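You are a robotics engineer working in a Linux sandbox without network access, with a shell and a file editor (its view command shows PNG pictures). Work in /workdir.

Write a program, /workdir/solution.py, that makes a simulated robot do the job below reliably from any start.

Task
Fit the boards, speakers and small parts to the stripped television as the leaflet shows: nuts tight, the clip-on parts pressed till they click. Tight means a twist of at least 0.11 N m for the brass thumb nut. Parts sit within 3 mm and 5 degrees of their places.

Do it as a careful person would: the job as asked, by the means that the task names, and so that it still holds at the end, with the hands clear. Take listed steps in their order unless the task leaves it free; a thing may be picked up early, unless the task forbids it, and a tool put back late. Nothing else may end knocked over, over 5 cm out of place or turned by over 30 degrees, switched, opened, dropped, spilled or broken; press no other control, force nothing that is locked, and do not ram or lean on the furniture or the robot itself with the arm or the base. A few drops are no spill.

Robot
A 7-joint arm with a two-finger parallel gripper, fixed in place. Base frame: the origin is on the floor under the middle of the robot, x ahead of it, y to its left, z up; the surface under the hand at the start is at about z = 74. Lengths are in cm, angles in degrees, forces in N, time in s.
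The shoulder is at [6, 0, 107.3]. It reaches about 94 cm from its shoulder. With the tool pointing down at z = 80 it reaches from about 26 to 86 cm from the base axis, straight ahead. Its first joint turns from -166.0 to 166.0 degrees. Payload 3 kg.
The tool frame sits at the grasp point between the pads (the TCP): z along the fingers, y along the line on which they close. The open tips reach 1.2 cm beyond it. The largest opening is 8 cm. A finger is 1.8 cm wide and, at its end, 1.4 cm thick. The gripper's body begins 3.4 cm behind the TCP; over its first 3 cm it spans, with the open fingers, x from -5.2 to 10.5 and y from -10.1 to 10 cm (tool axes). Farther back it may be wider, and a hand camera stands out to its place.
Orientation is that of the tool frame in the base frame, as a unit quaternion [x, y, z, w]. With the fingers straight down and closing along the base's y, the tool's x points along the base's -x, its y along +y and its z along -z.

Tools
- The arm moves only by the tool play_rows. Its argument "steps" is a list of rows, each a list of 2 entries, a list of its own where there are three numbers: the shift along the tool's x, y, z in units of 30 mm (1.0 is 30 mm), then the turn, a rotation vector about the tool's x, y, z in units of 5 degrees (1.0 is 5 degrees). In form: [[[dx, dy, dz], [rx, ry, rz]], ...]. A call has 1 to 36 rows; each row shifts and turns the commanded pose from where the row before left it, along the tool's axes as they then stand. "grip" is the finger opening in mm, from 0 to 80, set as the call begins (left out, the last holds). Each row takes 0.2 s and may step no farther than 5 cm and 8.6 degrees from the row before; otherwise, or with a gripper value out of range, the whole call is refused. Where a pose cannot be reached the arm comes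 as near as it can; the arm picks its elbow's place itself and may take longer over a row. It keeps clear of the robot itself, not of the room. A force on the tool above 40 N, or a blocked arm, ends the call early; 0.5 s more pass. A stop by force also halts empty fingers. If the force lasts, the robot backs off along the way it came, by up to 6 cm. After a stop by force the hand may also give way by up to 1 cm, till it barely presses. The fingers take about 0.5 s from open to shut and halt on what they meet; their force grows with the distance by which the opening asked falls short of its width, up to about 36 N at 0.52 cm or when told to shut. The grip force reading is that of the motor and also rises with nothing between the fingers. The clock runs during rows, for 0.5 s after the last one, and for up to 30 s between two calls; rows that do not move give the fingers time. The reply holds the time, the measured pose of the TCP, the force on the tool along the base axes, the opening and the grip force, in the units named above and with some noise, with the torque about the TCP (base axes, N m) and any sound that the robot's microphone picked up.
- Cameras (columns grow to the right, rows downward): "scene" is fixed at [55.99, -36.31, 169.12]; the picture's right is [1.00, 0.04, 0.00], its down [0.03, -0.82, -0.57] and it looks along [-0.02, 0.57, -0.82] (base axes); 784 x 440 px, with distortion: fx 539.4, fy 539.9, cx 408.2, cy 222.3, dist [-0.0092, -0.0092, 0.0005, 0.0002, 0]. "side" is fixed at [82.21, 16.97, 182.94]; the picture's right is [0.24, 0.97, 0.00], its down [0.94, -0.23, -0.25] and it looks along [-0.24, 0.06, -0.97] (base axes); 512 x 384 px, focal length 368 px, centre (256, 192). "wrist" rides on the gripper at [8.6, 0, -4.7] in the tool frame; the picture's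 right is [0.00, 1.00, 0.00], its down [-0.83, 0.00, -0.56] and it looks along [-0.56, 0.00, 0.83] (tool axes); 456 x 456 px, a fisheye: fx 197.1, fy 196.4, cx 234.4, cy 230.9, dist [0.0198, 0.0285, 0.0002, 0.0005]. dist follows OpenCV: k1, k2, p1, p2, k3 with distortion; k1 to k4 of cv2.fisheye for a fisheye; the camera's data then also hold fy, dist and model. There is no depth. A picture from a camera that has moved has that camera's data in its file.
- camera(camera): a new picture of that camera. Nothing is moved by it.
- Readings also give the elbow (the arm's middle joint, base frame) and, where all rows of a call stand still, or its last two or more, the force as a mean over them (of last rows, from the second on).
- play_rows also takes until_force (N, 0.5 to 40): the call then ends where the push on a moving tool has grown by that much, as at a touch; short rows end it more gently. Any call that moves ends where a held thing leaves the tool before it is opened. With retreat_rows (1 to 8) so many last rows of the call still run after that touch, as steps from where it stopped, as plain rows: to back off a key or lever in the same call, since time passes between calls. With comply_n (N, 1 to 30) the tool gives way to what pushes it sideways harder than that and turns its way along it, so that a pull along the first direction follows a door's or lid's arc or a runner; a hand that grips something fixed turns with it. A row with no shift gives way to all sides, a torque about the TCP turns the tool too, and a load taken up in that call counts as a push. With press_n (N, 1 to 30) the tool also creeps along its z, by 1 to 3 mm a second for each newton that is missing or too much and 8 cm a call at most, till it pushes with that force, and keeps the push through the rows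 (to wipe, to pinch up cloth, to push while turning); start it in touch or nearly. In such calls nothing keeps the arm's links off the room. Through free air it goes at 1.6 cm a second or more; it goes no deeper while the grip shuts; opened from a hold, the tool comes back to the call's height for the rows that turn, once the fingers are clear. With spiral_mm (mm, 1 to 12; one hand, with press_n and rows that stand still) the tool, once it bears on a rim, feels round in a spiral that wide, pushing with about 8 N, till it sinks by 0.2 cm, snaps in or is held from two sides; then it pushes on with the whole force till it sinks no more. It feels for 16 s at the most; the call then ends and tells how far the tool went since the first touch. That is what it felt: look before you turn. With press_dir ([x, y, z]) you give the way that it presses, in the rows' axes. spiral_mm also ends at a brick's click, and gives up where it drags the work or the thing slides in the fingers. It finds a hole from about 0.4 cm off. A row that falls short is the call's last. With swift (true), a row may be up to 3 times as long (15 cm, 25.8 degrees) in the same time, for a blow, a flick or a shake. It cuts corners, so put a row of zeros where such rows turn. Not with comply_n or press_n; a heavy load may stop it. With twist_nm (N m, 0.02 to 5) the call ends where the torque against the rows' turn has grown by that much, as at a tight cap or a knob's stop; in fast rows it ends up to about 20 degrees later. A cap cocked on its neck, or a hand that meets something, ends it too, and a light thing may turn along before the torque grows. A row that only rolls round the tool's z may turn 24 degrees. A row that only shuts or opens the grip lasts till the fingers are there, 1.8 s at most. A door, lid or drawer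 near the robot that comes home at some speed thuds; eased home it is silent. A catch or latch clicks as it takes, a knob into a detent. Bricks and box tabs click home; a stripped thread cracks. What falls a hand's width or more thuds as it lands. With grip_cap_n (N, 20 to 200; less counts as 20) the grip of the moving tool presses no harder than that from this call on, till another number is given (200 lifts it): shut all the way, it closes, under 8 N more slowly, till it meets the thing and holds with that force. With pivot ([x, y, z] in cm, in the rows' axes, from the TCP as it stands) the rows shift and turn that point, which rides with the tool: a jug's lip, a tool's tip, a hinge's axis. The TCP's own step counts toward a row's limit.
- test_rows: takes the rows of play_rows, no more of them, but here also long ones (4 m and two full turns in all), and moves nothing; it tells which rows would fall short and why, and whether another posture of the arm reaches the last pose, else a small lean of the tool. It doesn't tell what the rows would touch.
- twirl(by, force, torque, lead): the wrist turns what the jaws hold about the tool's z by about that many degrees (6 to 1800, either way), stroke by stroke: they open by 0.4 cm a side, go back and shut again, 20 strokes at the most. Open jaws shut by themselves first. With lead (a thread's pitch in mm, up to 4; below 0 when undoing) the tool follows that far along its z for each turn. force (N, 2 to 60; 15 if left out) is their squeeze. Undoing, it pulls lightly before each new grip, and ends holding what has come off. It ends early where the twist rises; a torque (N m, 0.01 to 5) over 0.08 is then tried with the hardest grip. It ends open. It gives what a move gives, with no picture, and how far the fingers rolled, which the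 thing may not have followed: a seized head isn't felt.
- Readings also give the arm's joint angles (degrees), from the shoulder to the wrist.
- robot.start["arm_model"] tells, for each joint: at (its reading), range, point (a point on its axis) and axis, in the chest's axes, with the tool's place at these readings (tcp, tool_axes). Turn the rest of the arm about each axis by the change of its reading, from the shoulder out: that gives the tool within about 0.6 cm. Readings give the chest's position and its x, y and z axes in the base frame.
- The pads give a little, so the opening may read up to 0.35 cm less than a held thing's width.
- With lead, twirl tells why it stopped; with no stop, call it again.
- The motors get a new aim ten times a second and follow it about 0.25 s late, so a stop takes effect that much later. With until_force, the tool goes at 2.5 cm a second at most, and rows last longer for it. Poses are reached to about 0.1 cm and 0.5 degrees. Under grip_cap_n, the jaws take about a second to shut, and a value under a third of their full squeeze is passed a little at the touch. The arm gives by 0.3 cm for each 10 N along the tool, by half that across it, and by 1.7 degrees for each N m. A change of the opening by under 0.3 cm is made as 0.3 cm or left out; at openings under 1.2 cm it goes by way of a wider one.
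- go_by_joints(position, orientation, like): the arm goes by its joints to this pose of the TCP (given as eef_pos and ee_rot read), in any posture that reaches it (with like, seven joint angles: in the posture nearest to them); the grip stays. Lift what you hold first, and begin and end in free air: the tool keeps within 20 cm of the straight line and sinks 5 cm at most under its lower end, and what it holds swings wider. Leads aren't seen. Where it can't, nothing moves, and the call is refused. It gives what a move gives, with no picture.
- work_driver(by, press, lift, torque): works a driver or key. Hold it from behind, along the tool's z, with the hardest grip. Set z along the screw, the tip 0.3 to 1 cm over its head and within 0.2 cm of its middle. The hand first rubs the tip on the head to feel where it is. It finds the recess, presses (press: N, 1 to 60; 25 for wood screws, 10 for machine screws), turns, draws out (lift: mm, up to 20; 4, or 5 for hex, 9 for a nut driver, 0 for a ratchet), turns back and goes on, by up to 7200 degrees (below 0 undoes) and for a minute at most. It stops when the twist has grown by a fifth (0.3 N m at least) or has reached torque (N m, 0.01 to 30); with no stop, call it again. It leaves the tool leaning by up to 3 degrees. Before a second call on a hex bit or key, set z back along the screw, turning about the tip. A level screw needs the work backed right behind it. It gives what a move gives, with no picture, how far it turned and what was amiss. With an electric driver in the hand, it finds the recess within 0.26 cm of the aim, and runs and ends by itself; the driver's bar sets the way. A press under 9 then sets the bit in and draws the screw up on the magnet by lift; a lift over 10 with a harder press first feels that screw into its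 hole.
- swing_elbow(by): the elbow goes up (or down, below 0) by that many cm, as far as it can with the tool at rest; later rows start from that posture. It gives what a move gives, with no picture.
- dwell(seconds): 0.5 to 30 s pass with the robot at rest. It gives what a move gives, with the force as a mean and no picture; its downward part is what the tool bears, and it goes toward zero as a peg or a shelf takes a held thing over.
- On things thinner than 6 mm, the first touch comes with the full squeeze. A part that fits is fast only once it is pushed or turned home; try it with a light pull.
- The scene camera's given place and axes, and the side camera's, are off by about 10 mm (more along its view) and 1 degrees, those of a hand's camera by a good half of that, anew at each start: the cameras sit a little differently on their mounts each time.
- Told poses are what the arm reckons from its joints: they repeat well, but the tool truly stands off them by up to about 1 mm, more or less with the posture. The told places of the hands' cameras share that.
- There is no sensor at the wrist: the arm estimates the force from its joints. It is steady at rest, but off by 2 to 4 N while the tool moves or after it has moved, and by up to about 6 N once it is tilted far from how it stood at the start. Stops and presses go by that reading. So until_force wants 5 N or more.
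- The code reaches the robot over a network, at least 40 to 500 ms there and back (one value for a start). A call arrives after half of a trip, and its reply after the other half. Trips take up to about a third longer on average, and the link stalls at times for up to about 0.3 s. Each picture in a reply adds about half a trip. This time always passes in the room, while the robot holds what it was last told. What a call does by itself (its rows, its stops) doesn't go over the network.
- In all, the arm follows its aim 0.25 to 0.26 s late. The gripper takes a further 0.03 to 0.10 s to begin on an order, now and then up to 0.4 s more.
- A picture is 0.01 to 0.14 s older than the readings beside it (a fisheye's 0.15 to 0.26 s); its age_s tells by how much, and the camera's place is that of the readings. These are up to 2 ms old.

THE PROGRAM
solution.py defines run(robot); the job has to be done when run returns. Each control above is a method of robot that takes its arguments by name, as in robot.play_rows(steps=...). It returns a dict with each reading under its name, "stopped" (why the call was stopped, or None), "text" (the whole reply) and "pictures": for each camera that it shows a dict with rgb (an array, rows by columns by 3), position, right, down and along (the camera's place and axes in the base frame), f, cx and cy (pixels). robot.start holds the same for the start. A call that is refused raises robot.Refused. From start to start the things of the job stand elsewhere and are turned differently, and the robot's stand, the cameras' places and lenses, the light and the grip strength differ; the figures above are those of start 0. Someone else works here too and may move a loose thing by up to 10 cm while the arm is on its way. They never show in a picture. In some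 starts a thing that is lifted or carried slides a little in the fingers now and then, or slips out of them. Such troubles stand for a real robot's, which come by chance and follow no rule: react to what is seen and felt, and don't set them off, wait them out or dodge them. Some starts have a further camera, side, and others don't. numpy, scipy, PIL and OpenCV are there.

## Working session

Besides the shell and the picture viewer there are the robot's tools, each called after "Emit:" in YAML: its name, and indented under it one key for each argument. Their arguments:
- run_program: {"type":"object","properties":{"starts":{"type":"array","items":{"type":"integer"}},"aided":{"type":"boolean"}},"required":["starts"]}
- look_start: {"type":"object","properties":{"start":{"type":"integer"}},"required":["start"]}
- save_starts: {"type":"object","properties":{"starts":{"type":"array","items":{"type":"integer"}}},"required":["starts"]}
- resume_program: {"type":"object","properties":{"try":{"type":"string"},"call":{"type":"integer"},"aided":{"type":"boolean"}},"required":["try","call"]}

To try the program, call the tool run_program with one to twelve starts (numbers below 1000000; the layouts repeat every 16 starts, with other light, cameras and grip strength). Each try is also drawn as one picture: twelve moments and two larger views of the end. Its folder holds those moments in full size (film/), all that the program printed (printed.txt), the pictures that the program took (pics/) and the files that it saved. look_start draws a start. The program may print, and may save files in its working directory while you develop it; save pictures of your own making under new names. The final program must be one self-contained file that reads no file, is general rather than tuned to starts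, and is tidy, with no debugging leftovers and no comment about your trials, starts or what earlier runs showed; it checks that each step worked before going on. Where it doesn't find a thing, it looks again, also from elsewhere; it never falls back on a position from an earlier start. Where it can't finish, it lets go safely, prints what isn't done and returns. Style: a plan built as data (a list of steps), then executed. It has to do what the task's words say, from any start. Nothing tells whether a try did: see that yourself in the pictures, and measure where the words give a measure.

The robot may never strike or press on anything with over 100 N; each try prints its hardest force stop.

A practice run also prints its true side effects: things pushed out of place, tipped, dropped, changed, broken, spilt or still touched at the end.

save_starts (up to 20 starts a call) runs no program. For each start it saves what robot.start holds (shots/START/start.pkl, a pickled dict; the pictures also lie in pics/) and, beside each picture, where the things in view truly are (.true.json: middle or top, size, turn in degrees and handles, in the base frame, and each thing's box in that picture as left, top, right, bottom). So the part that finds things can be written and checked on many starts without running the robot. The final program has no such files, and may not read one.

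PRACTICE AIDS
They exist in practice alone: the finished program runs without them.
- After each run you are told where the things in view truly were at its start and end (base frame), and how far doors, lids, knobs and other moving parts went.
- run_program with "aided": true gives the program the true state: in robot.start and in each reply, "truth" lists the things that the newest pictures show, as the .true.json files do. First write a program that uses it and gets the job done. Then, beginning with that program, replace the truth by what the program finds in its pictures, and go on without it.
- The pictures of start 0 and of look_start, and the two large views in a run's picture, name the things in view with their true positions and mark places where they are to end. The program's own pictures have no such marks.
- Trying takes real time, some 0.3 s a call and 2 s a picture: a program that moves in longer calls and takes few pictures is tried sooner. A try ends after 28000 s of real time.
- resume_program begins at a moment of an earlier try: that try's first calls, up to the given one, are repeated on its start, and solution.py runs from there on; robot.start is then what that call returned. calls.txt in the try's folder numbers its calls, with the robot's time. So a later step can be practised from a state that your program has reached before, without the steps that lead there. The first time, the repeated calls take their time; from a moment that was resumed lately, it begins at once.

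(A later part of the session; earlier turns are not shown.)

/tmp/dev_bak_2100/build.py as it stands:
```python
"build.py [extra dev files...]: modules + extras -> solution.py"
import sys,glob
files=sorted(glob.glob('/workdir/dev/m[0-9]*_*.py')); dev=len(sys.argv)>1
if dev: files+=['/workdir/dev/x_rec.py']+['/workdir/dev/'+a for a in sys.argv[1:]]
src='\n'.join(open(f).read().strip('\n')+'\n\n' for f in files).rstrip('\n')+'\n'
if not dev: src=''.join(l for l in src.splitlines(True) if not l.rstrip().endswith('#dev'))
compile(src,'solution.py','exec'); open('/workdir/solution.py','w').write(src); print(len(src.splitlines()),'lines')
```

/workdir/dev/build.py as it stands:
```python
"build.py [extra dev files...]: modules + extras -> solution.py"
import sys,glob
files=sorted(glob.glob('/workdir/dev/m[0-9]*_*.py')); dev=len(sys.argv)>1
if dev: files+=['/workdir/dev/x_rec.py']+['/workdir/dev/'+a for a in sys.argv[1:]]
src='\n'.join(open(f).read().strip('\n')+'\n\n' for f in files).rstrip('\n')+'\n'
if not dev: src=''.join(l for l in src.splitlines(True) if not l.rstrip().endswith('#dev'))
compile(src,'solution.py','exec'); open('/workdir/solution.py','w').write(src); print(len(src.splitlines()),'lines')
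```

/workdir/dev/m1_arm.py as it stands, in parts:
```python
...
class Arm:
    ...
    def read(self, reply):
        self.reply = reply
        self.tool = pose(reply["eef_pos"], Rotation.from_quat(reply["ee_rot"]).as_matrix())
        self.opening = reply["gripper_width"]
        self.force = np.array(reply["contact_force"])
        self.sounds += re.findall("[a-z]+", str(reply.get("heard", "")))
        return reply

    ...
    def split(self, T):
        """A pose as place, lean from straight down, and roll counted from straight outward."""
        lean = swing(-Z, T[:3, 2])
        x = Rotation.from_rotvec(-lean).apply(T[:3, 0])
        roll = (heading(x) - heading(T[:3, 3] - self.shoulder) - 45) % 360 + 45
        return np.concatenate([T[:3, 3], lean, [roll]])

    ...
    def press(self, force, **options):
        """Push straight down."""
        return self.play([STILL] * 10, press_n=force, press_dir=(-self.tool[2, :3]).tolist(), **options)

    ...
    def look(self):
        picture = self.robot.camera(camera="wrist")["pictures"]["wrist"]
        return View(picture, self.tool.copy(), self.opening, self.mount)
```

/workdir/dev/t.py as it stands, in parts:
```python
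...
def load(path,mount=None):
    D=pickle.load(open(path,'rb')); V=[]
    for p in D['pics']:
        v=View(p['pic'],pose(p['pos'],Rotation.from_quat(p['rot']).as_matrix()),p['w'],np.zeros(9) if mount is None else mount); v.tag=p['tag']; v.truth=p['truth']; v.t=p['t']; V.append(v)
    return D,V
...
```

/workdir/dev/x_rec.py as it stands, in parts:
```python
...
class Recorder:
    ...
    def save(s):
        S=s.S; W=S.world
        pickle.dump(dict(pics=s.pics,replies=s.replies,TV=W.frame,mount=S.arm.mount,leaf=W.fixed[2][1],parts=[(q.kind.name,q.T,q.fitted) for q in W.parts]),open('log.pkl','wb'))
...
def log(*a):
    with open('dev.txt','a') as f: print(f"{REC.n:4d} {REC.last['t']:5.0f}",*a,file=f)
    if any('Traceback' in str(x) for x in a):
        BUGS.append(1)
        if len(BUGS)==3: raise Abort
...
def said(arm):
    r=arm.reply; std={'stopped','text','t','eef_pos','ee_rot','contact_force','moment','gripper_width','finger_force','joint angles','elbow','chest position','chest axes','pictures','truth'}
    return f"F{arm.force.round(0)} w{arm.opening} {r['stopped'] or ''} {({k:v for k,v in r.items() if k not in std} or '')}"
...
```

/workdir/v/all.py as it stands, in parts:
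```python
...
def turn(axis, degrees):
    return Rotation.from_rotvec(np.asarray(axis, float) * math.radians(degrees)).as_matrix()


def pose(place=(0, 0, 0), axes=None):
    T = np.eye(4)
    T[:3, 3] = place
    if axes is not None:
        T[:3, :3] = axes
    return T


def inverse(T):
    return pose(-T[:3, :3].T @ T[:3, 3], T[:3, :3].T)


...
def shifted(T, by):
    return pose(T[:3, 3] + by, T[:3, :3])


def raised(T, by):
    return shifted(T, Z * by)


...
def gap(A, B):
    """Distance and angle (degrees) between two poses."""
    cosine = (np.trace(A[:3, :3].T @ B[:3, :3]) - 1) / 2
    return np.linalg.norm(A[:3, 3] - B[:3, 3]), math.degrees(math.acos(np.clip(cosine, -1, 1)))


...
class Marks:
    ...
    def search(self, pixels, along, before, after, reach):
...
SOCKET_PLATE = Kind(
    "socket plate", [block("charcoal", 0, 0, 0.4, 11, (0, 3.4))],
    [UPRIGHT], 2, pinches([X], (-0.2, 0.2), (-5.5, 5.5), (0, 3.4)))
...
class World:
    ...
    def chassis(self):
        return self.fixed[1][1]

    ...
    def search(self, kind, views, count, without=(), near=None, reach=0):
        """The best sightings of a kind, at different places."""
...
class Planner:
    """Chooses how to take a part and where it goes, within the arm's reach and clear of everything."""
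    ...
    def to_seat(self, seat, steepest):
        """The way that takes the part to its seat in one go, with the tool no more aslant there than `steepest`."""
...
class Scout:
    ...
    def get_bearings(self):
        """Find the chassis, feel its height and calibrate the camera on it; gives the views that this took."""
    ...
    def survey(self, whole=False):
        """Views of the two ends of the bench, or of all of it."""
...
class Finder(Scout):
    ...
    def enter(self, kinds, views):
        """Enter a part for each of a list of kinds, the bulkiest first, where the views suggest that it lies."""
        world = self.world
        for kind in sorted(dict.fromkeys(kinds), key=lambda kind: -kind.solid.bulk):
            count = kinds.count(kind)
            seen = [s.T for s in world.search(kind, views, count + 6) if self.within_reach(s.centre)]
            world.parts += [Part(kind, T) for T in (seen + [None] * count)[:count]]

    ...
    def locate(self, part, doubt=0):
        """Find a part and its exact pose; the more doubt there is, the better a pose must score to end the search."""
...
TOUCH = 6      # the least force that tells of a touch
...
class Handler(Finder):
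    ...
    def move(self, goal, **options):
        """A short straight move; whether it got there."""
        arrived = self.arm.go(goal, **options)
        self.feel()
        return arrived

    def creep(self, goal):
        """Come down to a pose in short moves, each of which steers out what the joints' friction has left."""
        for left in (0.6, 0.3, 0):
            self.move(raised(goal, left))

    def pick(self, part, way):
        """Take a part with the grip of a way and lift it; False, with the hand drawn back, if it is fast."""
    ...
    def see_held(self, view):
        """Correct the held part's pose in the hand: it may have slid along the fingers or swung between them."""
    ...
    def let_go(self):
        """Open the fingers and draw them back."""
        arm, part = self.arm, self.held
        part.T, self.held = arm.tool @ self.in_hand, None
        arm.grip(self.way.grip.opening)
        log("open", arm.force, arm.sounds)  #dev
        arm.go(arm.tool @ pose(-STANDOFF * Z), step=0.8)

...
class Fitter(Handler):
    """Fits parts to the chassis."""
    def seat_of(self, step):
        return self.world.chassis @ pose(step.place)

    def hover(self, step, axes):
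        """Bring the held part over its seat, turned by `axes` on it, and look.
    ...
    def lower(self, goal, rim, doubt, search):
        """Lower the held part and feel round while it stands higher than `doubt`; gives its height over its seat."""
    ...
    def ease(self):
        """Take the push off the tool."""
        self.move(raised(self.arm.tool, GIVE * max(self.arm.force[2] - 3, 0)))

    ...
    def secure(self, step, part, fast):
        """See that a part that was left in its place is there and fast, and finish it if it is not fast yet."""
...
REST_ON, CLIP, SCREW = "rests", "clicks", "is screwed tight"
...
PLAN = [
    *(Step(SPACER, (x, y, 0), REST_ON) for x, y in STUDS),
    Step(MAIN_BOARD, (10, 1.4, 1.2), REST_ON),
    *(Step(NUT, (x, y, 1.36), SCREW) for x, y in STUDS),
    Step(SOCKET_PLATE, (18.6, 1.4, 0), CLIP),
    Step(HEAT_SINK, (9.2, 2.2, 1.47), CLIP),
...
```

```bash
cd /workdir/dev; for r in 024 023 022 021 020; do python lg.py "${r}_*" 9 9 '(held|over|down|spiral|check|trouble)' 2>/dev/null| awk '/^#/{n=0;print;next} /==/{next} {n++; if(n<=7) print}' | cut -c1-120 | sed -E 's/^[0-9]+ [0-9]+ //; s/stop [0-9]+//' | awk '/^#/{printf "\n%s: ",$2;next} {printf "%s | ",$0}' ; done | cut -c1-420
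```

```text
024_start12: held .73>0.73 [-.02 -.01 -.01 -.1 -.2 -.1] t0 | over [-.01 .08 2.02] 1.73 | down [-.03 .02 .06] F[-1. -1. 1.] w0.36  | check .56/0.65 [-.02 .13 .11 1. .7 -.3] t1 ['snap'] | 
024_start15: held .88>0.88 [-.05 .01 .03 0 -.7 -.] t1 | over [.05 -.1 2.08] 1.73 | down [.08 -.04 1.66] F[0 1. 1.] w0.35  | spiral [0 -.03 .07] F[0 0 1.] w0.35  SANK {went [-.08, -.04, .02], } | check .55/0.62 [-.06 -.04 -.01 .9 .4 -.4] t1 ['snap'] | 
024_start16: held .85>0.85 [-.03 -.05 -.06 -1.1 -.5 -.] t2 | over [.04 .02 2.06] 1.73 | down [.04 0 .19] F[0 0 2.] w0.35  | check .53/0.61 [-.01 .17 .18 1.4 .9 -.3] t2 ['snap'] | 
024_start18: held .85>0.85 [-.02 -.03 .02 -.9 -.3 .1] t1 | over [-.05 .02 2.15] 1.73 | down [-.03 .04 1.61] F[0 0 1.] w0.34  | spiral [.09 .09 .07] F[2. -1. 1.] w0.34  SANK {went [.08, .05, -1.51], } | check .45/0.56 [-.09 .11 -.02 2.4 .8 -.4] t2 ['snap'] | 
024_start19: held .82>0.82 [0 .03 .05 -.1 .3 -.1] t1 | over [-.01 -.04 1.97] 1.73 | down [.01 .01 1.67] F[0 1. 1.] w0.36  | spiral [.03 .06 .05] F[-1. -1. .] w0.36  SANK {went [.01, .06, -1.54], } | check .53/0.69 [-.1 -.06 -.15 1.6 .3 -.3] t2 ['snap'] | 
024_start22: held .85>0.85 [-.04 -.03 .03 -.1 -.4 -.] t0 | over [0 .02 2.05] 1.73 | down [-.01 -.01 1.64] F[-1. 0 2.] w0.36  | spiral [-.03 0 .78] F[1. 1. 2.] w0.36  SANK {went [-.03, -.01, -.81], } | spiral [.11 .01 .74] F[-1. 1. 2.] w0.38  SANK {went [.12, .01, -.02], } | held .84>0.84 [0 .02 .01 0 3.3 -.2] t3 | over [-.02 .04 2.02] 1.73 | 
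024_start25: held .78>0.78 [-.01 0 .05 0 -.3 .] t0 | over [.07 -.05 2.05] 1.73 | down [.07 -.02 1.65] F[-1. 2. .] w0.34  | spiral [.05 .09 -.03] F[-1. 1. 1.] w0.34  SANK {went [-.02, .11, -1.62], } | check .50/0.62 [-.1 .05 -.1 1. .8 -.4] t1 ['snap'] | 
024_start26: held .83>0.83 [-.03 0 .04 0 -.9 -.] t1 | over [.02 .02 2.02] 1.73 | down [-.01 0 1.6] F[-1. -3. 4.] w0.35  | spiral [.12 .15 .76] F[-1. -1. 3.] w0.35  SANK {went [.1, .11, -.78], } | spiral [-.22 -.15 .8] F[-8. -8. 12.] w0.35 {went [-.34, -.28, .02]} | held .80>0.80 [.01 .01 -.04 -.2 2.8 -.1] t3 | over [-.01 .01 2.09] 1.73 | 
024_start28: held .75>0.75 [-.04 -.02 .01 -1.2 .5 -.1] t1 | over [-.01 .02 2.02] 1.73 | down [.04 .06 .04] F[-3. 0 2.] w0.32  | check .58/0.67 [-.06 .01 -.03 .6 .5 -.3] t1 ['snap'] | 
024_start29: held .88>0.88 [.02 0 -.02 .8 .4 -.1] t1 | over [-.01 .02 2.11] 1.73 | down [0 .04 .14] F[-1. 0 3.] w0.34  | check .57/0.63 [-.05 -.02 -.02 0 .9 -.1] t1 ['snap'] | 
024_start30: 
024_start31: held .80>0.80 [.02 .02 .02 0 .8 .1] t1 | over [.03 -.04 1.97] 1.73 | down [.05 -.05 1.87] F[1. -1. 1.] w0.35  | spiral [-.01 .12 .2] F[2. -2. .] w0.35  SANK {went [-.08, .13, -1.67], } | check .60/0.67 [-.03 -.04 .06 1.9 0 -.5] t2 ['snap'] | 
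023_start0: held .79>0.79 [.03 0 -.05 -.6 -.3 -.2] t1 | over [.04 -.01 2.06] 1.73 | down [-.02 -.02 .19] F[1. 1. 3.] w0.34  | check .55/0.62 [-.05 .01 -.02 1.2 .6 -.4] t1 ['snap'] | 
023_start1: held .83>0.83 [0 0 -.05 1. .4 -.1] t1 | over [.07 0 1.97] 1.73 | down [.07 -.01 1.74] F[-2. -2. 2.] w0.35  | spiral [-.05 -.01 .2] F[-3. -1. 2.] w0.35  SANK {went [-.2, .0, -1.56], } | check .54/0.65 [-.05 -.02 -.03 .1 .5 .1] t1 ['snap'] | 
023_start11: held .75>0.75 [-.01 .03 .09 .1 .3 .1] t0 | over [0 .11 2.04] 1.73 | down [-.02 .09 1.62] F[0 0 -.] w0.35  | spiral [.11 .02 -.03] F[-1. 0 2.] w0.35  SANK {went [.11, -.05, -1.6], } | check .57/0.68 [-.09 -.02 -.14 1.6 .3 -.3] t2 ['snap'] | 
023_start12: 
023_start13: held .73>0.73 [0 0 -.02 .3 -.6 .] t1 | over [.04 -.07 2.05] 1.73 | down [0 -.03 1.71] F[0 0 2.] w0.35  | spiral [-.07 -.2 .08] F[0 0 2.] w0.35  SANK {went [-.09, -.19, -1.59], } | check .52/0.58 [-.05 0 0 .4 .9 -.] t1 ['snap'] | 
023_start14: held .70>0.70 [-.03 -.04 .05 .1 .7 -.1] t1 | over [.03 0 2.02] 1.73 | down [.06 .07 -.03] F[0 0 1.] w0.36  | check .49/0.60 [-.04 .19 .08 1.6 .9 -.3] t2 ['snap'] | 
023_start15: held .59>0.69 [0 -.01 .41 -.1 -4.8 .2] t5 | over [0 -.01 2.03] 1.73 | down [.01 -.01 1.99] F[-1. 1. 3.] w0.31  | spiral [.07 -.1 1.49] F[-1. 2. -.] w0.31  SANK {went [.06, -.1, -.45], } | spiral [-.16 -.06 1.47] F[1. 1. 1.] w0.31  SANK {went [-.26, .04, .0], } | held .74>0.74 [-.01 -.01 .07 .3 .2 .2] t0 | over [.05 .01 2.03] 1.73 | 
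023_start4: held .71>0.71 [-.02 -.01 0 0 .7 -.1] t1 | over [-.07 .1 1.97] 1.73 | down [.02 .06 .02] F[0 0 1.] w0.35  | check .55/0.73 [-.08 .01 -.03 0 1. .1] t1 ['snap'] | 
023_start5: held .86>0.86 [0 -.01 -.06 .1 -.2 -.1] t0 | over [.04 .04 2.06] 1.73 | down [-.01 .04 .13] F[0 0 .] w0.35  | check .53/0.66 [0 .25 .28 3.6 1. -1.1] t4 ['snap'] | 
023_start7: held .74>0.74 [0 -.03 -.01 -.7 .2 -.1] t1 | over [.03 .02 2.04] 1.73 | down [.04 .01 .44] F[1. 1. -.] w0.34  | spiral [-.01 .01 .08] F[0 0 1.] w0.34  SANK {went [-.08, -.03, .03], } | check .60/0.74 [-.09 -.08 -.06 0 .6 -.3] t1 ['snap'] | 
023_start8: held .84>0.84 [-.04 -.01 .03 -.2 -.2 -.1] t1 | over [0 0 2.06] 1.73 | down [.01 .05 1.59] F[0 0 3.] w0.35  | spiral [.07 .03 -.01] F[0 1. 4.] w0.35  SANK {went [.04, .0, -1.57], } | check .53/0.59 [-.04 .17 .18 1.5 1.2 -.4] t2 ['snap'] | 
023_start9: held .86>0.86 [.04 .02 -.03 .3 -.2 -.4] t0 | over [-.01 .03 2.05] 1.73 | down [0 .08 .04] F[0 -2. -.] w0.34  | check .60/0.74 [-.09 -.03 -.13 1.2 .4 -.4] t1 ['snap'] | 
022_start0: 
022_start5: 
021_start0: 
021_start5: 
021_start9: 
020_start0: held .82>0.82 [-.02 -.02 -.05 -1.2 -.7 .1] t1 | over [.01 .06 1.94] 1.73 | down [.02 -.01 .19] F[-1. 0 3.] w0.35  | check .54 [-.06 -.04 .01 1. .8 -.3] t1 ['snap'] | 
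020_start10: held .74>0.74 [-.02 .02 -.04 -.7 -.2 -.2] t1 | over [-.01 0 1.97] 1.73 | down [.06 .03 .15] F[-1. -1. 2.] w0.36  | check .60 [-.05 -.01 -.05 1.3 0 -.5] t1 ['snap'] | 
020_start14: 
020_start2: held .85>0.85 [-.02 .01 -.01 .1 .3 .1] t0 | over [.02 -.1 2.09] 1.73 | down [.04 .03 .08] F[-1. -1. -.] w0.35  | check .55 [-.09 -.08 -.21 .5 .3 -.2] t1 ['snap'] | 
020_start3: held .19>0.64 [0 .03 .48 -1.4 -11.1 .3] t11 | over [-.02 .03 2.01] 1.73 | down [0 .05 1.73] F[0 0 3.] w0.29  | spiral [-.64 -.68 1.7] F[5. 6. 10.] w0.29 {went [-.64, -.75, .04]} | held .67>0.67 [0 -.02 0 0 .7 -.1] t1 | over [.03 -.13 2.04] 1.73 | down [-.05 -.07 1.79] F[-2. -1. 2.] w0.29  | 
020_start4: held .73>0.73 [-.02 -.01 .04 -.9 .4 -.1] t1 | over [-.03 -.02 2.02] 1.73 | down [0 -.02 1.71] F[-1. -1. -.] w0.34  | spiral [.07 .02 .06] F[-1. -1. 1.] w0.34  SANK {went [.05, .04, -1.64], } | check .57 [-.08 -.02 -.01 0 .9 .] t1 ['snap'] | 
020_start5: held .88>0.88 [-.03 .04 -.08 0 -.6 -.2] t1 | over [-.05 -.05 2.] 1.73 | down [-.07 .05 1.77] F[0 1. -1.] w0.36  | spiral [-.11 -.09 .22] F[-1. -2. 2.] w0.36  SANK {went [-.1, -.12, .02], } | check .60 [-.06 -.01 -.01 2. .4 -.5] t2 ['snap'] | 
020_start6: held .82>0.82 [-.02 0 -.03 .2 -.6 -.1] t1 | over [-.05 -.05 2.07] 1.73 | down [-.01 -.04 1.68] F[0 2. -.] w0.36  | spiral [.06 .03 .08] F[0 0 1.] w0.36  SANK {went [.04, .07, -1.6], } | check .58 [0 .05 -.06 -.1 -.2 .] t0 ['snap'] | 
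020_start8: 
020_start9: 
```

```bash
cd /workdir/dev; cat > e17.py <<'E'
def run(robot):
    R=Recorder(robot); S=R.S=Fitter(R); arm=S.arm
    V=S.get_bearings()+S.survey(); S.enter([s.kind for s in PLAN],V); W=S.world; R.tag=9; log('==',9)
    step=PLAN[9]; part=[p for p in W.parts if p.kind is SOCKET_PLATE][0]
    try:
        S.locate(part); way=Planner(W,arm.linkage,part).to_seat(S.seat_of(step),25); S.pick(part,way)
        axes=W.chassis[:3,:3].T@way.goal[:3,:3]
        for force,off in ((4,-.2),(4,.2),(9,-.2),(9,.2),(9,-.3),(9,.3)):
            arm.sounds.clear(); goal,rim=S.hover(step,axes); g=shifted(goal,W.chassis[:3,1]*off)
            S.creep(raised(g,rim+.3)); S.move(raised(g,-.6),step=.12,until_force=TOUCH)
            log('down',force,off,(W.chassis[:3,:3].T@(arm.tool-goal)[:3,3]).round(2),said(arm))
            if arm.tool[2,3]-goal[2,3]>1.2:
                arm.press(force,spiral_mm=3); log('spiral',(W.chassis[:3,:3].T@(arm.tool-goal)[:3,3]).round(2),said(arm))
            h=arm.tool[2,3]-goal[2,3]
            if .5<h<1.2 or arm.clicked: break
            S.move(raised(arm.tool,rim+1.3-h),step=.4)
        else:
            goal,rim=S.hover(step,axes); m=S.seat_of(step); g=m@pose(axes=turn(X,4.5))@inverse(m)@goal; h=S.lower(g,rim,.23,3)
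        S.see_held(arm.look()); log('jam',h)
        S.ease(); S.let_go(); S.secure(step,part,arm.clicked); log('DONE')
    except Exception: log(traceback.format_exc())
    R.save()
E
python build.py e17.py
```

```text
2217 lines
```

Emit:
run_program:
  starts: [22,26,102,110]
  aided: true

```text
start 22: the program ran to its end; ended at 194 s after 84 calls; force stops 0; side effects: none; picture: runs/026_start22/film.png
truly, at the start (base frame, cm): nylon spacer middle [45.6, 30.2, 75.4], turned 137.0 degrees; nylon spacer middle [31.3, 46.5, 75.4], turned 160.0 degrees; nylon spacer middle [42.2, 26.1, 74.6], turned -17.0 degrees; nylon spacer middle [32.9, 42.9, 75.4], turned -148.0 degrees; green main board middle [85.1, 34.9, 76.2], turned 19.0 degrees; blue timing board middle [20.6, 74.4, 76.3], turned -45.0 degrees; brass thumb nut middle [47.7, 26.1, 75.5], turned 126.0 degrees; brass thumb nut middle [37.1, 31.6, 74.7], turned 130.0 degrees; brass thumb nut middle [33.4, 35.6, 74.7], turned 15.0 degrees; brass thumb nut middle [51.0, 20.4, 75.5], turned 91.0 degrees; black heat sink middle [73.6, 18.2, 75.6], turned 1.0 degrees; brown supply board middle [31.3, 77.9, 77.1], turned -45.0 degrees; tin shield middle [27.0, 69.3, 75.8], turned 141.0 degrees; small speaker middle [22.0, 62.3, 76.0], turned -45.0 degrees; small speaker middle [63.2, 10.6, 76.0], turned -33.0 degrees; white mains inlet middle [15.7, 72.1, 75.7], turned -49.0 degrees
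truly, at the end (base frame, cm): nylon spacer middle [45.6, 30.2, 75.4], turned 137.0 degrees; nylon spacer middle [31.3, 46.5, 75.4], turned 160.0 degrees; nylon spacer middle [42.2, 26.1, 74.6], turned -17.0 degrees; nylon spacer middle [32.9, 42.9, 75.4], turned -148.0 degrees; green main board middle [85.1, 34.9, 76.2], turned 19.0 degrees; blue timing board middle [20.6, 74.4, 76.3], turned -45.0 degrees; brass thumb nut middle [47.7, 26.1, 75.5], turned 126.0 degrees; brass thumb nut middle [37.1, 31.6, 74.7], turned 130.0 degrees; brass thumb nut middle [33.4, 35.6, 74.7], turned 15.0 degrees; brass thumb nut middle [51.0, 20.4, 75.5], turned 91.0 degrees; black heat sink middle [73.6, 18.2, 75.6], turned 1.0 degrees; brown supply board middle [31.3, 77.9, 77.1], turned -45.0 degrees; tin shield middle [27.0, 69.3, 75.8], turned 141.0 degrees; small speaker middle [22.0, 62.3, 76.0], turned -45.0 degrees; small speaker middle [63.2, 10.6, 76.0], turned -33.0 degrees; white mains inlet middle [15.7, 72.1, 75.7], turned -49.0 degrees

start 26: the program ran to its end; ended at 195 s after 80 calls; force stops 0; side effects: none; picture: runs/026_start26/film.png
truly, at the start (base frame, cm): nylon spacer middle [44.6, 12.8, 75.4], turned 39.0 degrees; nylon spacer middle [31.0, 23.1, 75.4], turned 147.0 degrees; nylon spacer middle [32.3, 17.2, 75.4], turned -62.0 degrees; nylon spacer middle [13.4, 32.7, 74.6], turned 36.0 degrees; green main board middle [76.0, 7.8, 76.3], turned -40.0 degrees; blue timing board middle [13.6, 60.2, 76.3], turned -45.0 degrees; brass thumb nut middle [24.8, 19.5, 74.7], turned -119.0 degrees; brass thumb nut middle [18.4, 27.8, 74.7], turned -154.0 degrees; brass thumb nut middle [39.0, 8.5, 74.7], turned -69.0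 degrees; brass thumb nut middle [43.1, 7.2, 75.5], turned 99.0 degrees; black heat sink middle [47.7, 0.8, 75.5], turned 41.0 degrees; brown supply board middle [25.2, 66.4, 77.1], turned -112.0 degrees; tin shield middle [19.6, 53.0, 75.8], turned -126.0 degrees; small speaker middle [14.9, 48.1, 76.0], turned -45.0 degrees; small speaker middle [60.0, -1.4, 76.0], turned 75.0 degrees; white mains inlet middle [4.7, 56.3, 75.7], turned 44.0 degrees
truly, at the end (base frame, cm): nylon spacer middle [44.6, 12.8, 75.4], turned 39.0 degrees; nylon spacer middle [31.0, 23.1, 75.4], turned 147.0 degrees; nylon spacer middle [32.3, 17.2, 75.4], turned -62.0 degrees; nylon spacer middle [13.4, 32.7, 74.6], turned 36.0 degrees; green main board middle [76.0, 7.8, 76.3], turned -40.0 degrees; blue timing board middle [13.6, 60.2, 76.3], turned -45.0 degrees; brass thumb nut middle [24.8, 19.5, 74.7], turned -119.0 degrees; brass thumb nut middle [18.4, 27.8, 74.7], turned -154.0 degrees; brass thumb nut middle [39.0, 8.5, 74.7], turned -69.0 degrees; brass thumb nut middle [43.1, 7.2, 75.5], turned 99.0 degrees; black heat sink middle [47.7, 0.8, 75.5], turned 41.0 degrees; brown supply board middle [25.2, 66.4, 77.1], turned -112.0 degrees; tin shield middle [19.6, 53.0, 75.8], turned -126.0 degrees; small speaker middle [14.9, 48.1, 76.0], turned -45.0 degrees; small speaker middle [60.0, -1.4, 76.0], turned 75.0 degrees; white mains inlet middle [4.7, 56.3, 75.7], turned 44.0 degrees

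start 102: the program ran to its end; ended at 203 s after 80 calls; force stops 0; side effects: none; picture: runs/026_start102/film.png
truly, at the start (base frame, cm): nylon spacer middle [45.6, 30.2, 75.4], turned 137.0 degrees; nylon spacer middle [31.3, 46.5, 75.4], turned 160.0 degrees; nylon spacer middle [42.2, 26.1, 74.6], turned -17.0 degrees; nylon spacer middle [32.9, 42.9, 75.4], turned -148.0 degrees; green main board middle [85.1, 34.9, 76.2], turned 19.0 degrees; blue timing board middle [20.6, 74.4, 76.3], turned -45.0 degrees; brass thumb nut middle [47.7, 26.1, 75.5], turned 126.0 degrees; brass thumb nut middle [37.1, 31.6, 74.7], turned 130.0 degrees; brass thumb nut middle [33.4, 35.6, 74.7], turned 15.0 degrees; brass thumb nut middle [51.0, 20.4, 75.5], turned 91.0 degrees; black heat sink middle [73.6, 18.2, 75.6], turned 1.0 degrees; brown supply board middle [31.3, 77.9, 77.1], turned -45.0 degrees; tin shield middle [27.0, 69.3, 75.8], turned 141.0 degrees; small speaker middle [22.0, 62.3, 76.0], turned -45.0 degrees; small speaker middle [63.2, 10.6, 76.0], turned -33.0 degrees; white mains inlet middle [15.7, 72.1, 75.7], turned -49.0 degrees
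truly, at the end (base frame, cm): nylon spacer middle [31.3, 46.5, 75.4], turned 160.0 degrees; nylon spacer middle [42.2, 26.1, 74.6], turned -17.0 degrees; nylon spacer middle [32.9, 42.9, 75.4], turned -148.0 degrees; green main board middle [85.1, 34.9, 76.2], turned 19.0 degrees; blue timing board middle [20.6, 74.4, 76.3], turned -45.0 degrees; brass thumb nut middle [47.7, 26.1, 75.5], turned 126.0 degrees; brass thumb nut middle [37.1, 31.6, 74.7], turned 130.0 degrees; brass thumb nut middle [33.4, 35.6, 74.7], turned 15.0 degrees; brass thumb nut middle [51.0, 20.4, 75.5], turned 91.0 degrees; black heat sink middle [73.6, 18.2, 75.6], turned 1.0 degrees; brown supply board middle [31.3, 77.9, 77.1], turned -45.0 degrees; tin shield middle [27.0, 69.3, 75.8], turned 141.0 degrees; small speaker middle [22.0, 62.3, 76.0], turned -45.0 degrees; small speaker middle [63.2, 10.6, 76.0], turned -33.0 degrees; white mains inlet middle [15.7, 72.1, 75.7], turned -49.0 degrees; red key block middle [14.8, 54.8, 75.6], turned -121.0 degrees

start 110: the program ran to its end; ended at 211 s after 80 calls; force stops 0; side effects: none; picture: runs/026_start110/film.png
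truly, at the start (base frame, cm): nylon spacer middle [26.4, 41.9, 74.6], turned 50.0 degrees; nylon spacer middle [31.0, 44.1, 75.4], turned 0.0 degrees; nylon spacer middle [41.6, 28.9, 75.4], turned -99.0 degrees; nylon spacer middle [34.5, 33.6, 74.6], turned 129.0 degrees; green main board middle [88.2, 16.7, 76.0], turned -125.0 degrees; blue timing board middle [24.2, 70.9, 76.3], turned -45.0 degrees; brass thumb nut middle [26.7, 39.4, 74.7], turned 22.0 degrees; brass thumb nut middle [48.4, 22.5, 75.5], turned 147.0 degrees; brass thumb nut middle [43.6, 25.5, 74.7], turned 149.0 degrees; brass thumb nut middle [51.4, 24.4, 75.5], turned 36.0 degrees; black heat sink middle [62.7, 17.9, 75.6], turned 114.0 degrees; brown supply board middle [34.8, 74.4, 77.1], turned -45.0 degrees; tin shield middle [31.3, 63.1, 75.8], turned -45.0 degrees; small speaker middle [25.5, 58.8, 76.0], turned -45.0 degrees; small speaker middle [69.6, 13.6, 76.0], turned 64.0 degrees; white mains inlet middle [28.6, 80.1, 75.7], turned 55.0 degrees
truly, at the end (base frame, cm): nylon spacer middle [26.4, 41.9, 74.6], turned 50.0 degrees; nylon spacer middle [31.0, 44.1, 75.4], turned 0.0 degrees; nylon spacer middle [41.6, 28.9, 75.4], turned -99.0 degrees; nylon spacer middle [34.5, 33.6, 74.6], turned 129.0 degrees; green main board middle [88.2, 16.7, 76.0], turned -125.0 degrees; blue timing board middle [24.2, 70.9, 76.3], turned -45.0 degrees; brass thumb nut middle [26.7, 39.4, 74.7], turned 22.0 degrees; brass thumb nut middle [48.4, 22.5, 75.5], turned 147.0 degrees; brass thumb nut middle [43.6, 25.5, 74.7], turned 149.0 degrees; brass thumb nut middle [51.4, 24.4, 75.5], turned 36.0 degrees; black heat sink middle [62.7, 17.9, 75.6], turned 114.0 degrees; brown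 supply board middle [34.8, 74.4, 77.1], turned -45.0 degrees; tin shield middle [31.3, 63.1, 75.8], turned -45.0 degrees; small speaker middle [25.5, 58.8, 76.0], turned -45.0 degrees; small speaker middle [69.6, 13.6, 76.0], turned 64.0 degrees; white mains inlet middle [28.6, 80.1, 75.7], turned 55.0 degrees
```

```bash
cd /workdir/dev; python lg.py '026_*' | cut -c1-200
```

```text
# 026_start102
36 76 == 9
42 113 identify socket plate 1.17/0.54/1.17 t1
44 121 pick axX o1.6 G[0 0 2.7] sl0 tilt1 c-.16 share .54 moved [.08 .01 .]
48 127 shut .36 for .4 [-.03 .03 -.02 -.2 .1 -.1] 38.1
49 129 hold 1.76 .0
51 133 hold 1.76 .0
51 133 held .80>0.80 [-.02 -.02 -.02 -.2 -.3 -.2] t0
51 133 tv .50 [.05 .03 .04] [.01 .07 -.]
55 140 down 4 -.2 [.03 -.11 1.63] F[0 1. 2.] w0.36 stop 7
56 153 spiral [-.01 .05 .03] F[0 1. 2.] w0.36 stop 10 SANK {went [.1, .16, -1.61], }
59 157 hold 1.81 .0
59 157 held .82>0.82 [.01 -.01 -.02 0 1.2 .1] t1
59 157 tv .49 [-.01 -.03 .05] [.03 .05 -.1]
63 163 down 4 .2 [.01 .31 1.7] F[0 0 1.] w0.36 stop 7
64 169 spiral [-.04 .12 .09] F[-1. 0 .] w0.36 stop 10 SANK {went [-.16, -.1, -1.66], }
67 174 hold 1.89 .0
67 174 held .81>0.81 [-.01 -.01 0 .1 -.3 .] t0
67 174 tv .50 [.03 0 .04] [.05 .06 -.]
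71 180 down 9 -.2 [-.02 -.16 1.65] F[0 0 2.] w0.36 stop 7
72 191 spiral [.02 -.32 .82] F[-1. -1. 1.] w0.36 stop 10 SANK {went [-.08, -.11, -.84], }
73 191 hold 1.86 .0
73 191 held .68>0.68 [-.01 -.01 -.02 -.2 3.1 .2] t10
73 191 jam .8230990622684686
75 194 open [-.8 -.2 .4] []
80 202 tv .47 [-.06 -.02 .03] [.02 .03 -.2]
80 202 check .55/0.66 [.05 -.66 .88 -10 -.8 1.] t10 []
80 202 Traceback (most recent call last):
File "solution.py", line 2215, in run
S.ease(); S.let_go(); S.secure(step,part,arm.clicked); log('DONE')
~~~~~~~~^^^^^^^^^^^^^^^^^^^^^^^
File "solution.py", line 2054, in secure
raise Trouble(f"the {part.kind.name} does not sit fast in its place")
<run_path>.Trouble: the socket plate does not sit fast in its place

# 026_start110
36 77 == 9
42 115 identify socket plate 1.29/0.60/1.29 t1
44 122 pick axX o1.6 G[0 0 2.5] sl0 tilt1 c-.16 share .70 moved [.03 -.03 -.02]
48 128 shut .35 for .4 [.01 .03 -.08 -.3 .2 -.] 37.7
49 130 hold 1.87 .0
51 134 hold 1.87 .0
51 134 held .82>0.82 [.01 -.02 -.02 -.1 -.2 .1] t0
51 134 tv .58 [.03 -.05 .04] [.06 .03 -.1]
55 140 down 4 -.2 [.01 -.18 1.7] F[-2. -1. 2.] w0.35 stop 7
56 158 spiral [.03 .09 .09] F[-2. 0 1.] w0.35 stop 10 SANK {went [.17, .16, -1.63], }
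59 162 hold 1.91 .0
59 162 held .83>0.83 [0 .02 -.01 -.1 2.5 -.1] t3
59 162 tv .58 [0 .03 .04] [.03 .04 -.1]
63 168 down 4 .2 [.03 .24 1.79] F[-1. 1. 1.] w0.35 stop 5
64 176 spiral [-.03 .05 .12] F[-1. 1. 1.] w0.35 stop 10 SANK {went [-.19, -.1, -1.66], }
67 180 hold 2.11 .0
67 180 held .84>0.84 [-.02 0 -.05 0 -.5 -.1] t1
67 180 tv .57 [.01 -.01 .08] [.05 .04 -.1]
71 186 down 9 -.2 [0 -.21 1.79] F[-1. 0 1.] w0.35 stop 5
72 198 spiral [-.08 -.09 .88] F[-1. 0 1.] w0.35 stop 10 SANK {went [-.02, .11, -.86], }
73 198 hold 2.12 .0
73 198 held .72>0.72 [-.01 .01 .03 -.4 4.3 -.1] t10
73 198 jam .8815028044909639
75 202 open [-.8 .6 -.3] []
80 210 tv .51 [.04 .02 .01] [.06 .02 .1]
80 210 check .61/0.71 [-.01 -.37 1.13 -7.9 1. -1.1] t8 []
80 210 Traceback (most recent call last):
File "solution.py", line 2215, in run
S.ease(); S.let_go(); S.secure(step,part,arm.clicked); log('DONE')
~~~~~~~~^^^^^^^^^^^^^^^^^^^^^^^
File "solution.py", line 2054, in secure
raise Trouble(f"the {part.kind.name} does not sit fast in its place")
<run_path>.Trouble: the socket plate does not sit fast in its place

# 026_start22
36 73 == 9
42 110 identify socket plate 1.21/0.61/1.21 t1
44 116 pick axX o1.6 G[0 0 2.5] sl0 tilt1 c-.16 share .75 moved [.01 .04 .]
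48 123 shut .36 for .4 [.01 -.01 -.03 .4 -.2 .4] 33.3
49 124 hold 1.93 .0
51 128 hold 1.93 .0
51 128 held .83>0.83 [-.04 0 .06 0 -.8 -.] t1
51 128 tv .53 [.01 -.02 .02] [.02 0 -.]
55 134 down 4 -.2 [-.09 -.21 1.58] F[0 1. -.] w0.36 stop 8
56 151 spiral [-.12 -.59 1.34] F[-2. -1. 4.] w0.36 {went [-.32, -.22, -.24]}
59 155 hold 1.94 .0
59 155 held .82>0.82 [-.03 -.01 0 -.1 2.5 .1] t3
59 155 tv .53 [.13 .13 .01] [.02 .11 .2]
63 162 down 4 .2 [.01 .13 .78] F[-1. -1. .] w0.36 stop 13
64 162 hold 2.01 .0
64 162 held .75>0.75 [-.02 .02 -.02 -.1 .6 -.1] t1
64 162 jam .7783850476163394
66 165 open [-.2 -.4 -.2] []
71 173 tv .50 [-.02 0 .01] [.01 .11 .2]
71 173 check .56/0.64 [.02 -.01 .06 -.3 -.6 -.] t1 []
77 182 press 12 [65.49 36.35 81.09] F[-1. 0 11.] w0.0
78 185 press 18 [65.49 36.32 81.] F[-4. -3. 18.] w0.0 {'heard': 'snap'}
84 194 tv .49 [.01 .03 -.01] [0 .1 .3]
84 194 check .54/0.61 [.09 .01 -.08 -.1 -1.1 -.1] t1 ['snap']
84 194 DONE
# 026_start26
36 67 == 9
42 103 identify socket plate 1.07/0.48/1.07 t0
44 107 pick axX o1.6 G[0 0 2.5] sl0 tilt0 c-.16 share .58 moved [.03 .02 -.]
48 113 shut .35 for .4 [-.04 .01 .09 -.2 .2 .] 36.2
49 115 hold 2.04 .0
51 119 hold 2.04 .0
51 119 held .82>0.82 [-.04 .02 .02 -.1 -.3 -.2] t1
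51 119 tv .56 [-.01 -.05 .05] [.02 -.01 -.1]
55 124 down 4 -.2 [-.06 -.2 1.64] F[1. -2. 2.] w0.35 stop 7
56 139 spiral [-.02 -1.14 1.46] F[3. -1. 5.] w0.35 {went [-.65, -.68, -.19]}
59 143 hold 2.05 .0
59 143 held .82>0.82 [0 .01 -.01 .1 2.7 -.] t3
59 143 tv .55 [.01 .04 .03] [.01 .02 -.1]
63 147 down 4 .2 [.04 .32 1.74] F[-1. 0 1.] w0.35 stop 5
64 161 spiral [-.03 .03 .05] F[-1. -1. 4.] w0.35 stop 10 SANK {went [-.28, -.17, -1.66], }
67 165 hold 2.24 .0
67 165 held .80>0.80 [-.02 -.02 .07 -.1 .2 .1] t0
67 165 tv .54 [-.02 -.03 .04] [.01 -.03 -.]
71 170 down 9 -.2 [-.05 -.2 1.74] F[-1. 0 2.] w0.35 stop 7
72 184 spiral [-.01 -.22 .72] F[1. -1. 1.] w0.35 stop 10 SANK {went [-.02, -.03, -.96], }
73 184 hold 2.18 .0
73 184 held .49>0.63 [-.01 .01 -.55 .2 1.2 .1] t5
73 184 jam .7199329380760133
75 187 open [0 -.7 1.] []
80 195 tv .45 [.04 .02 -.01] [.03 -.02 .1]
80 195 check .64/0.73 [-.02 -.72 .89 -9.5 .8 .3] t10 []
80 195 Traceback (most recent call last):
File "solution.py", line 2215, in run
S.ease(); S.let_go(); S.secure(step,part,arm.clicked); log('DONE')
~~~~~~~~^^^^^^^^^^^^^^^^^^^^^^^
File "solution.py", line 2054, in secure
raise Trouble(f"the {part.kind.name} does not sit fast in its place")
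<run_path>.Trouble: the socket plate does not sit fast in its place
```

```bash
cd /workdir/dev; export OMP_NUM_THREADS=1 OPENBLAS_NUM_THREADS=1; cat > c_q.py <<'E'
exec(open('/workdir/dev/t.py').read())
import re,os
np.set_printoptions(precision=2,suppress=True)
A={}; tilts={}
for d in sorted(glob.glob('/workdir/runs/02[034]_*')):
    if not os.path.exists(d+'/log.pkl'): continue
    D=pickle.load(open(d+'/log.pkl','rb')); F=D['TV']; rot={n:Rotation.from_quat(eval(re.search(r'^ee_rot[^:]*: (.*)',t,re.M)[1])).as_matrix() for n,_,_,_,t in D['replies']}
    k=-1; last=None; ns=0
    for l in open(d+'/dev.txt'):
        m=re.match(r' *\d+ +\d+ == (\d+)',l)
        if m: k=int(m[1])
        m=re.match(r' *(\d+) +\d+ (over|down|spiral) \[([^\]]*)\]',l)
        if m:
            v=np.array(m[3].split(),float); n=int(m[1])
            if m[2]=='over': R0=rot[n]; ns=0; first=None
            if m[2]=='spiral':
                ns+=1; tilts.setdefault(PLAN[k].kind.name,[]).append((ns,round(gap(pose(axes=R0),pose(axes=rot[n]))[1],1),v[2]))
                if v[2]<.25+(.3 if PLAN[k].hold==SCREW else 0): A.setdefault(PLAN[k].kind.name,[]).append(np.r_[(F[:3,:3].T@v)[:2],(R0.T@v)[:2]])
            if m[2]=='down': A.setdefault(PLAN[k].kind.name+' n',[]).append([0]*4)
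for k,v in A.items():
    if not k.endswith(' n'): print(k,len(v),'of',len(A[k+' n']),np.mean(v,0),np.std(v,0))
print(np.array(A['socket plate']))
for k,v in tilts.items(): print(k,'max tilt ok',max([t for n,t,h in v if h<.3]+[0]),'others',[(n,t,float(h)) for n,t,h in v if h>(.6 if 'nut' in k else .3) or n>1])
E
python c_q.py
```

```text
nylon spacer 25 of 149 [ 0.01 -0.08  0.06 -0.  ] [0.07 0.08 0.09 0.08]
heat sink 10 of 28 [ 0.01 -0.   -0.03  0.01] [0.05 0.11 0.1  0.07]
supply board 6 of 25 [ 0.03 -0.25 -0.03  0.22] [0.13 0.15 0.13 0.19]
speaker 6 of 52 [-0.03 -0.1   0.01  0.05] [0.06 0.08 0.07 0.12]
cable saddle 19 of 49 [ 0.03 -0.09  0.08 -0.03] [0.03 0.06 0.06 0.03]
key block 11 of 24 [ 0.03 -0.02  0.04  0.01] [0.03 0.02 0.02 0.02]
mains inlet 10 of 26 [ 0.07 -0.05  0.07  0.05] [0.04 0.08 0.04 0.08]
socket plate 13 of 38 [ 0.    0.02 -0.02 -0.  ] [0.04 0.09 0.09 0.04]
tin shield 3 of 26 [ 0.04  0.01  0.04 -0.01] [0.04 0.02 0.04 0.02]
thumb nut 9 of 115 [ 0.01 -0.08 -0.06  0.06] [0.06 0.12 0.12 0.04]
main board 1 of 29 [ 0.05 -0.01  0.05  0.01] [0. 0. 0. 0.]
[[ 0.04  0.06 -0.06 -0.04]
 [-0.01 -0.14  0.14  0.01]
 [ 0.02  0.06 -0.06 -0.02]
 [ 0.01 -0.05  0.05 -0.01]
 [-0.02  0.11 -0.11  0.02]
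 [ 0.09 -0.19  0.19 -0.09]
 [-0.01 -0.   -0.    0.01]
 [ 0.03  0.07 -0.07 -0.03]
 [ 0.02 -0.02  0.02 -0.02]
 [ 0.    0.13 -0.13 -0.  ]
 [-0.02  0.06 -0.06  0.02]
 [-0.03  0.1  -0.1   0.03]
 [-0.09  0.08 -0.08  0.09]]
nylon spacer max tilt ok 1.0 others [(1, 1.1, 1.19), (1, 1.1, 1.16), (1, 0.5, 1.19), (1, 0.5, 1.18), (1, 1.1, 1.17), (1, 0.7, 1.19), (1, 1.0, 1.2), (1, 0.7, 1.2), (1, 1.0, 1.19), (1, 0.7, 1.2), (1, 0.9, 1.21), (2, 0.8, 1.19), (1, 0.8, 1.21), (1, 0.8, 1.17), (1, 1.0, 1.21), (1, 0.7, 1.19), (1, 1.3, 1.18), (1, 1.1, 1.15), (1, 1.0, 1.17), (1, 1.0, 1.22), (1, 0.3, 1.24), (1, 0.5, 1.23), (1, 0.3, 1.18), (2, 1.2, 1.18), (1, 0.9, 1.21), (1, 1.0, 1.21), (1, 0.9, 1.21), (1, 0.7, 1.2), (2, 1.3, 1.21), (1, 1.0, 1.18)]
heat sink max tilt ok 1.2 others []
supply board max tilt ok 2.2 others [(2, 0.7, 0.22), (2, 2.2, 0.14)]
speaker max tilt ok 1.8 others []
cable saddle max tilt ok 1.5 others []
key block max tilt ok 1.2 others []
mains inlet max tilt ok 1.7 others []
socket plate max tilt ok 1.7 others [(1, 0.8, 1.7), (1, 0.5, 1.7), (1, 3.5, 1.57), (1, 4.2, 1.49), (2, 3.8, 1.47), (1, 1.5, 1.38), (2, 2.9, 1.41), (1, 2.0, 1.38), (1, 5.6, 0.78), (2, 5.5, 0.74), (1, 2.7, 0.72), (2, 3.6, 0.72), (1, 1.3, 0.94), (2, 1.4, 0.98), (1, 7.3, 0.76), (2, 6.7, 0.8)]
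tin shield max tilt ok 0.6 others []
thumb nut max tilt ok 0 others []
main board max tilt ok 0.2 others []
```

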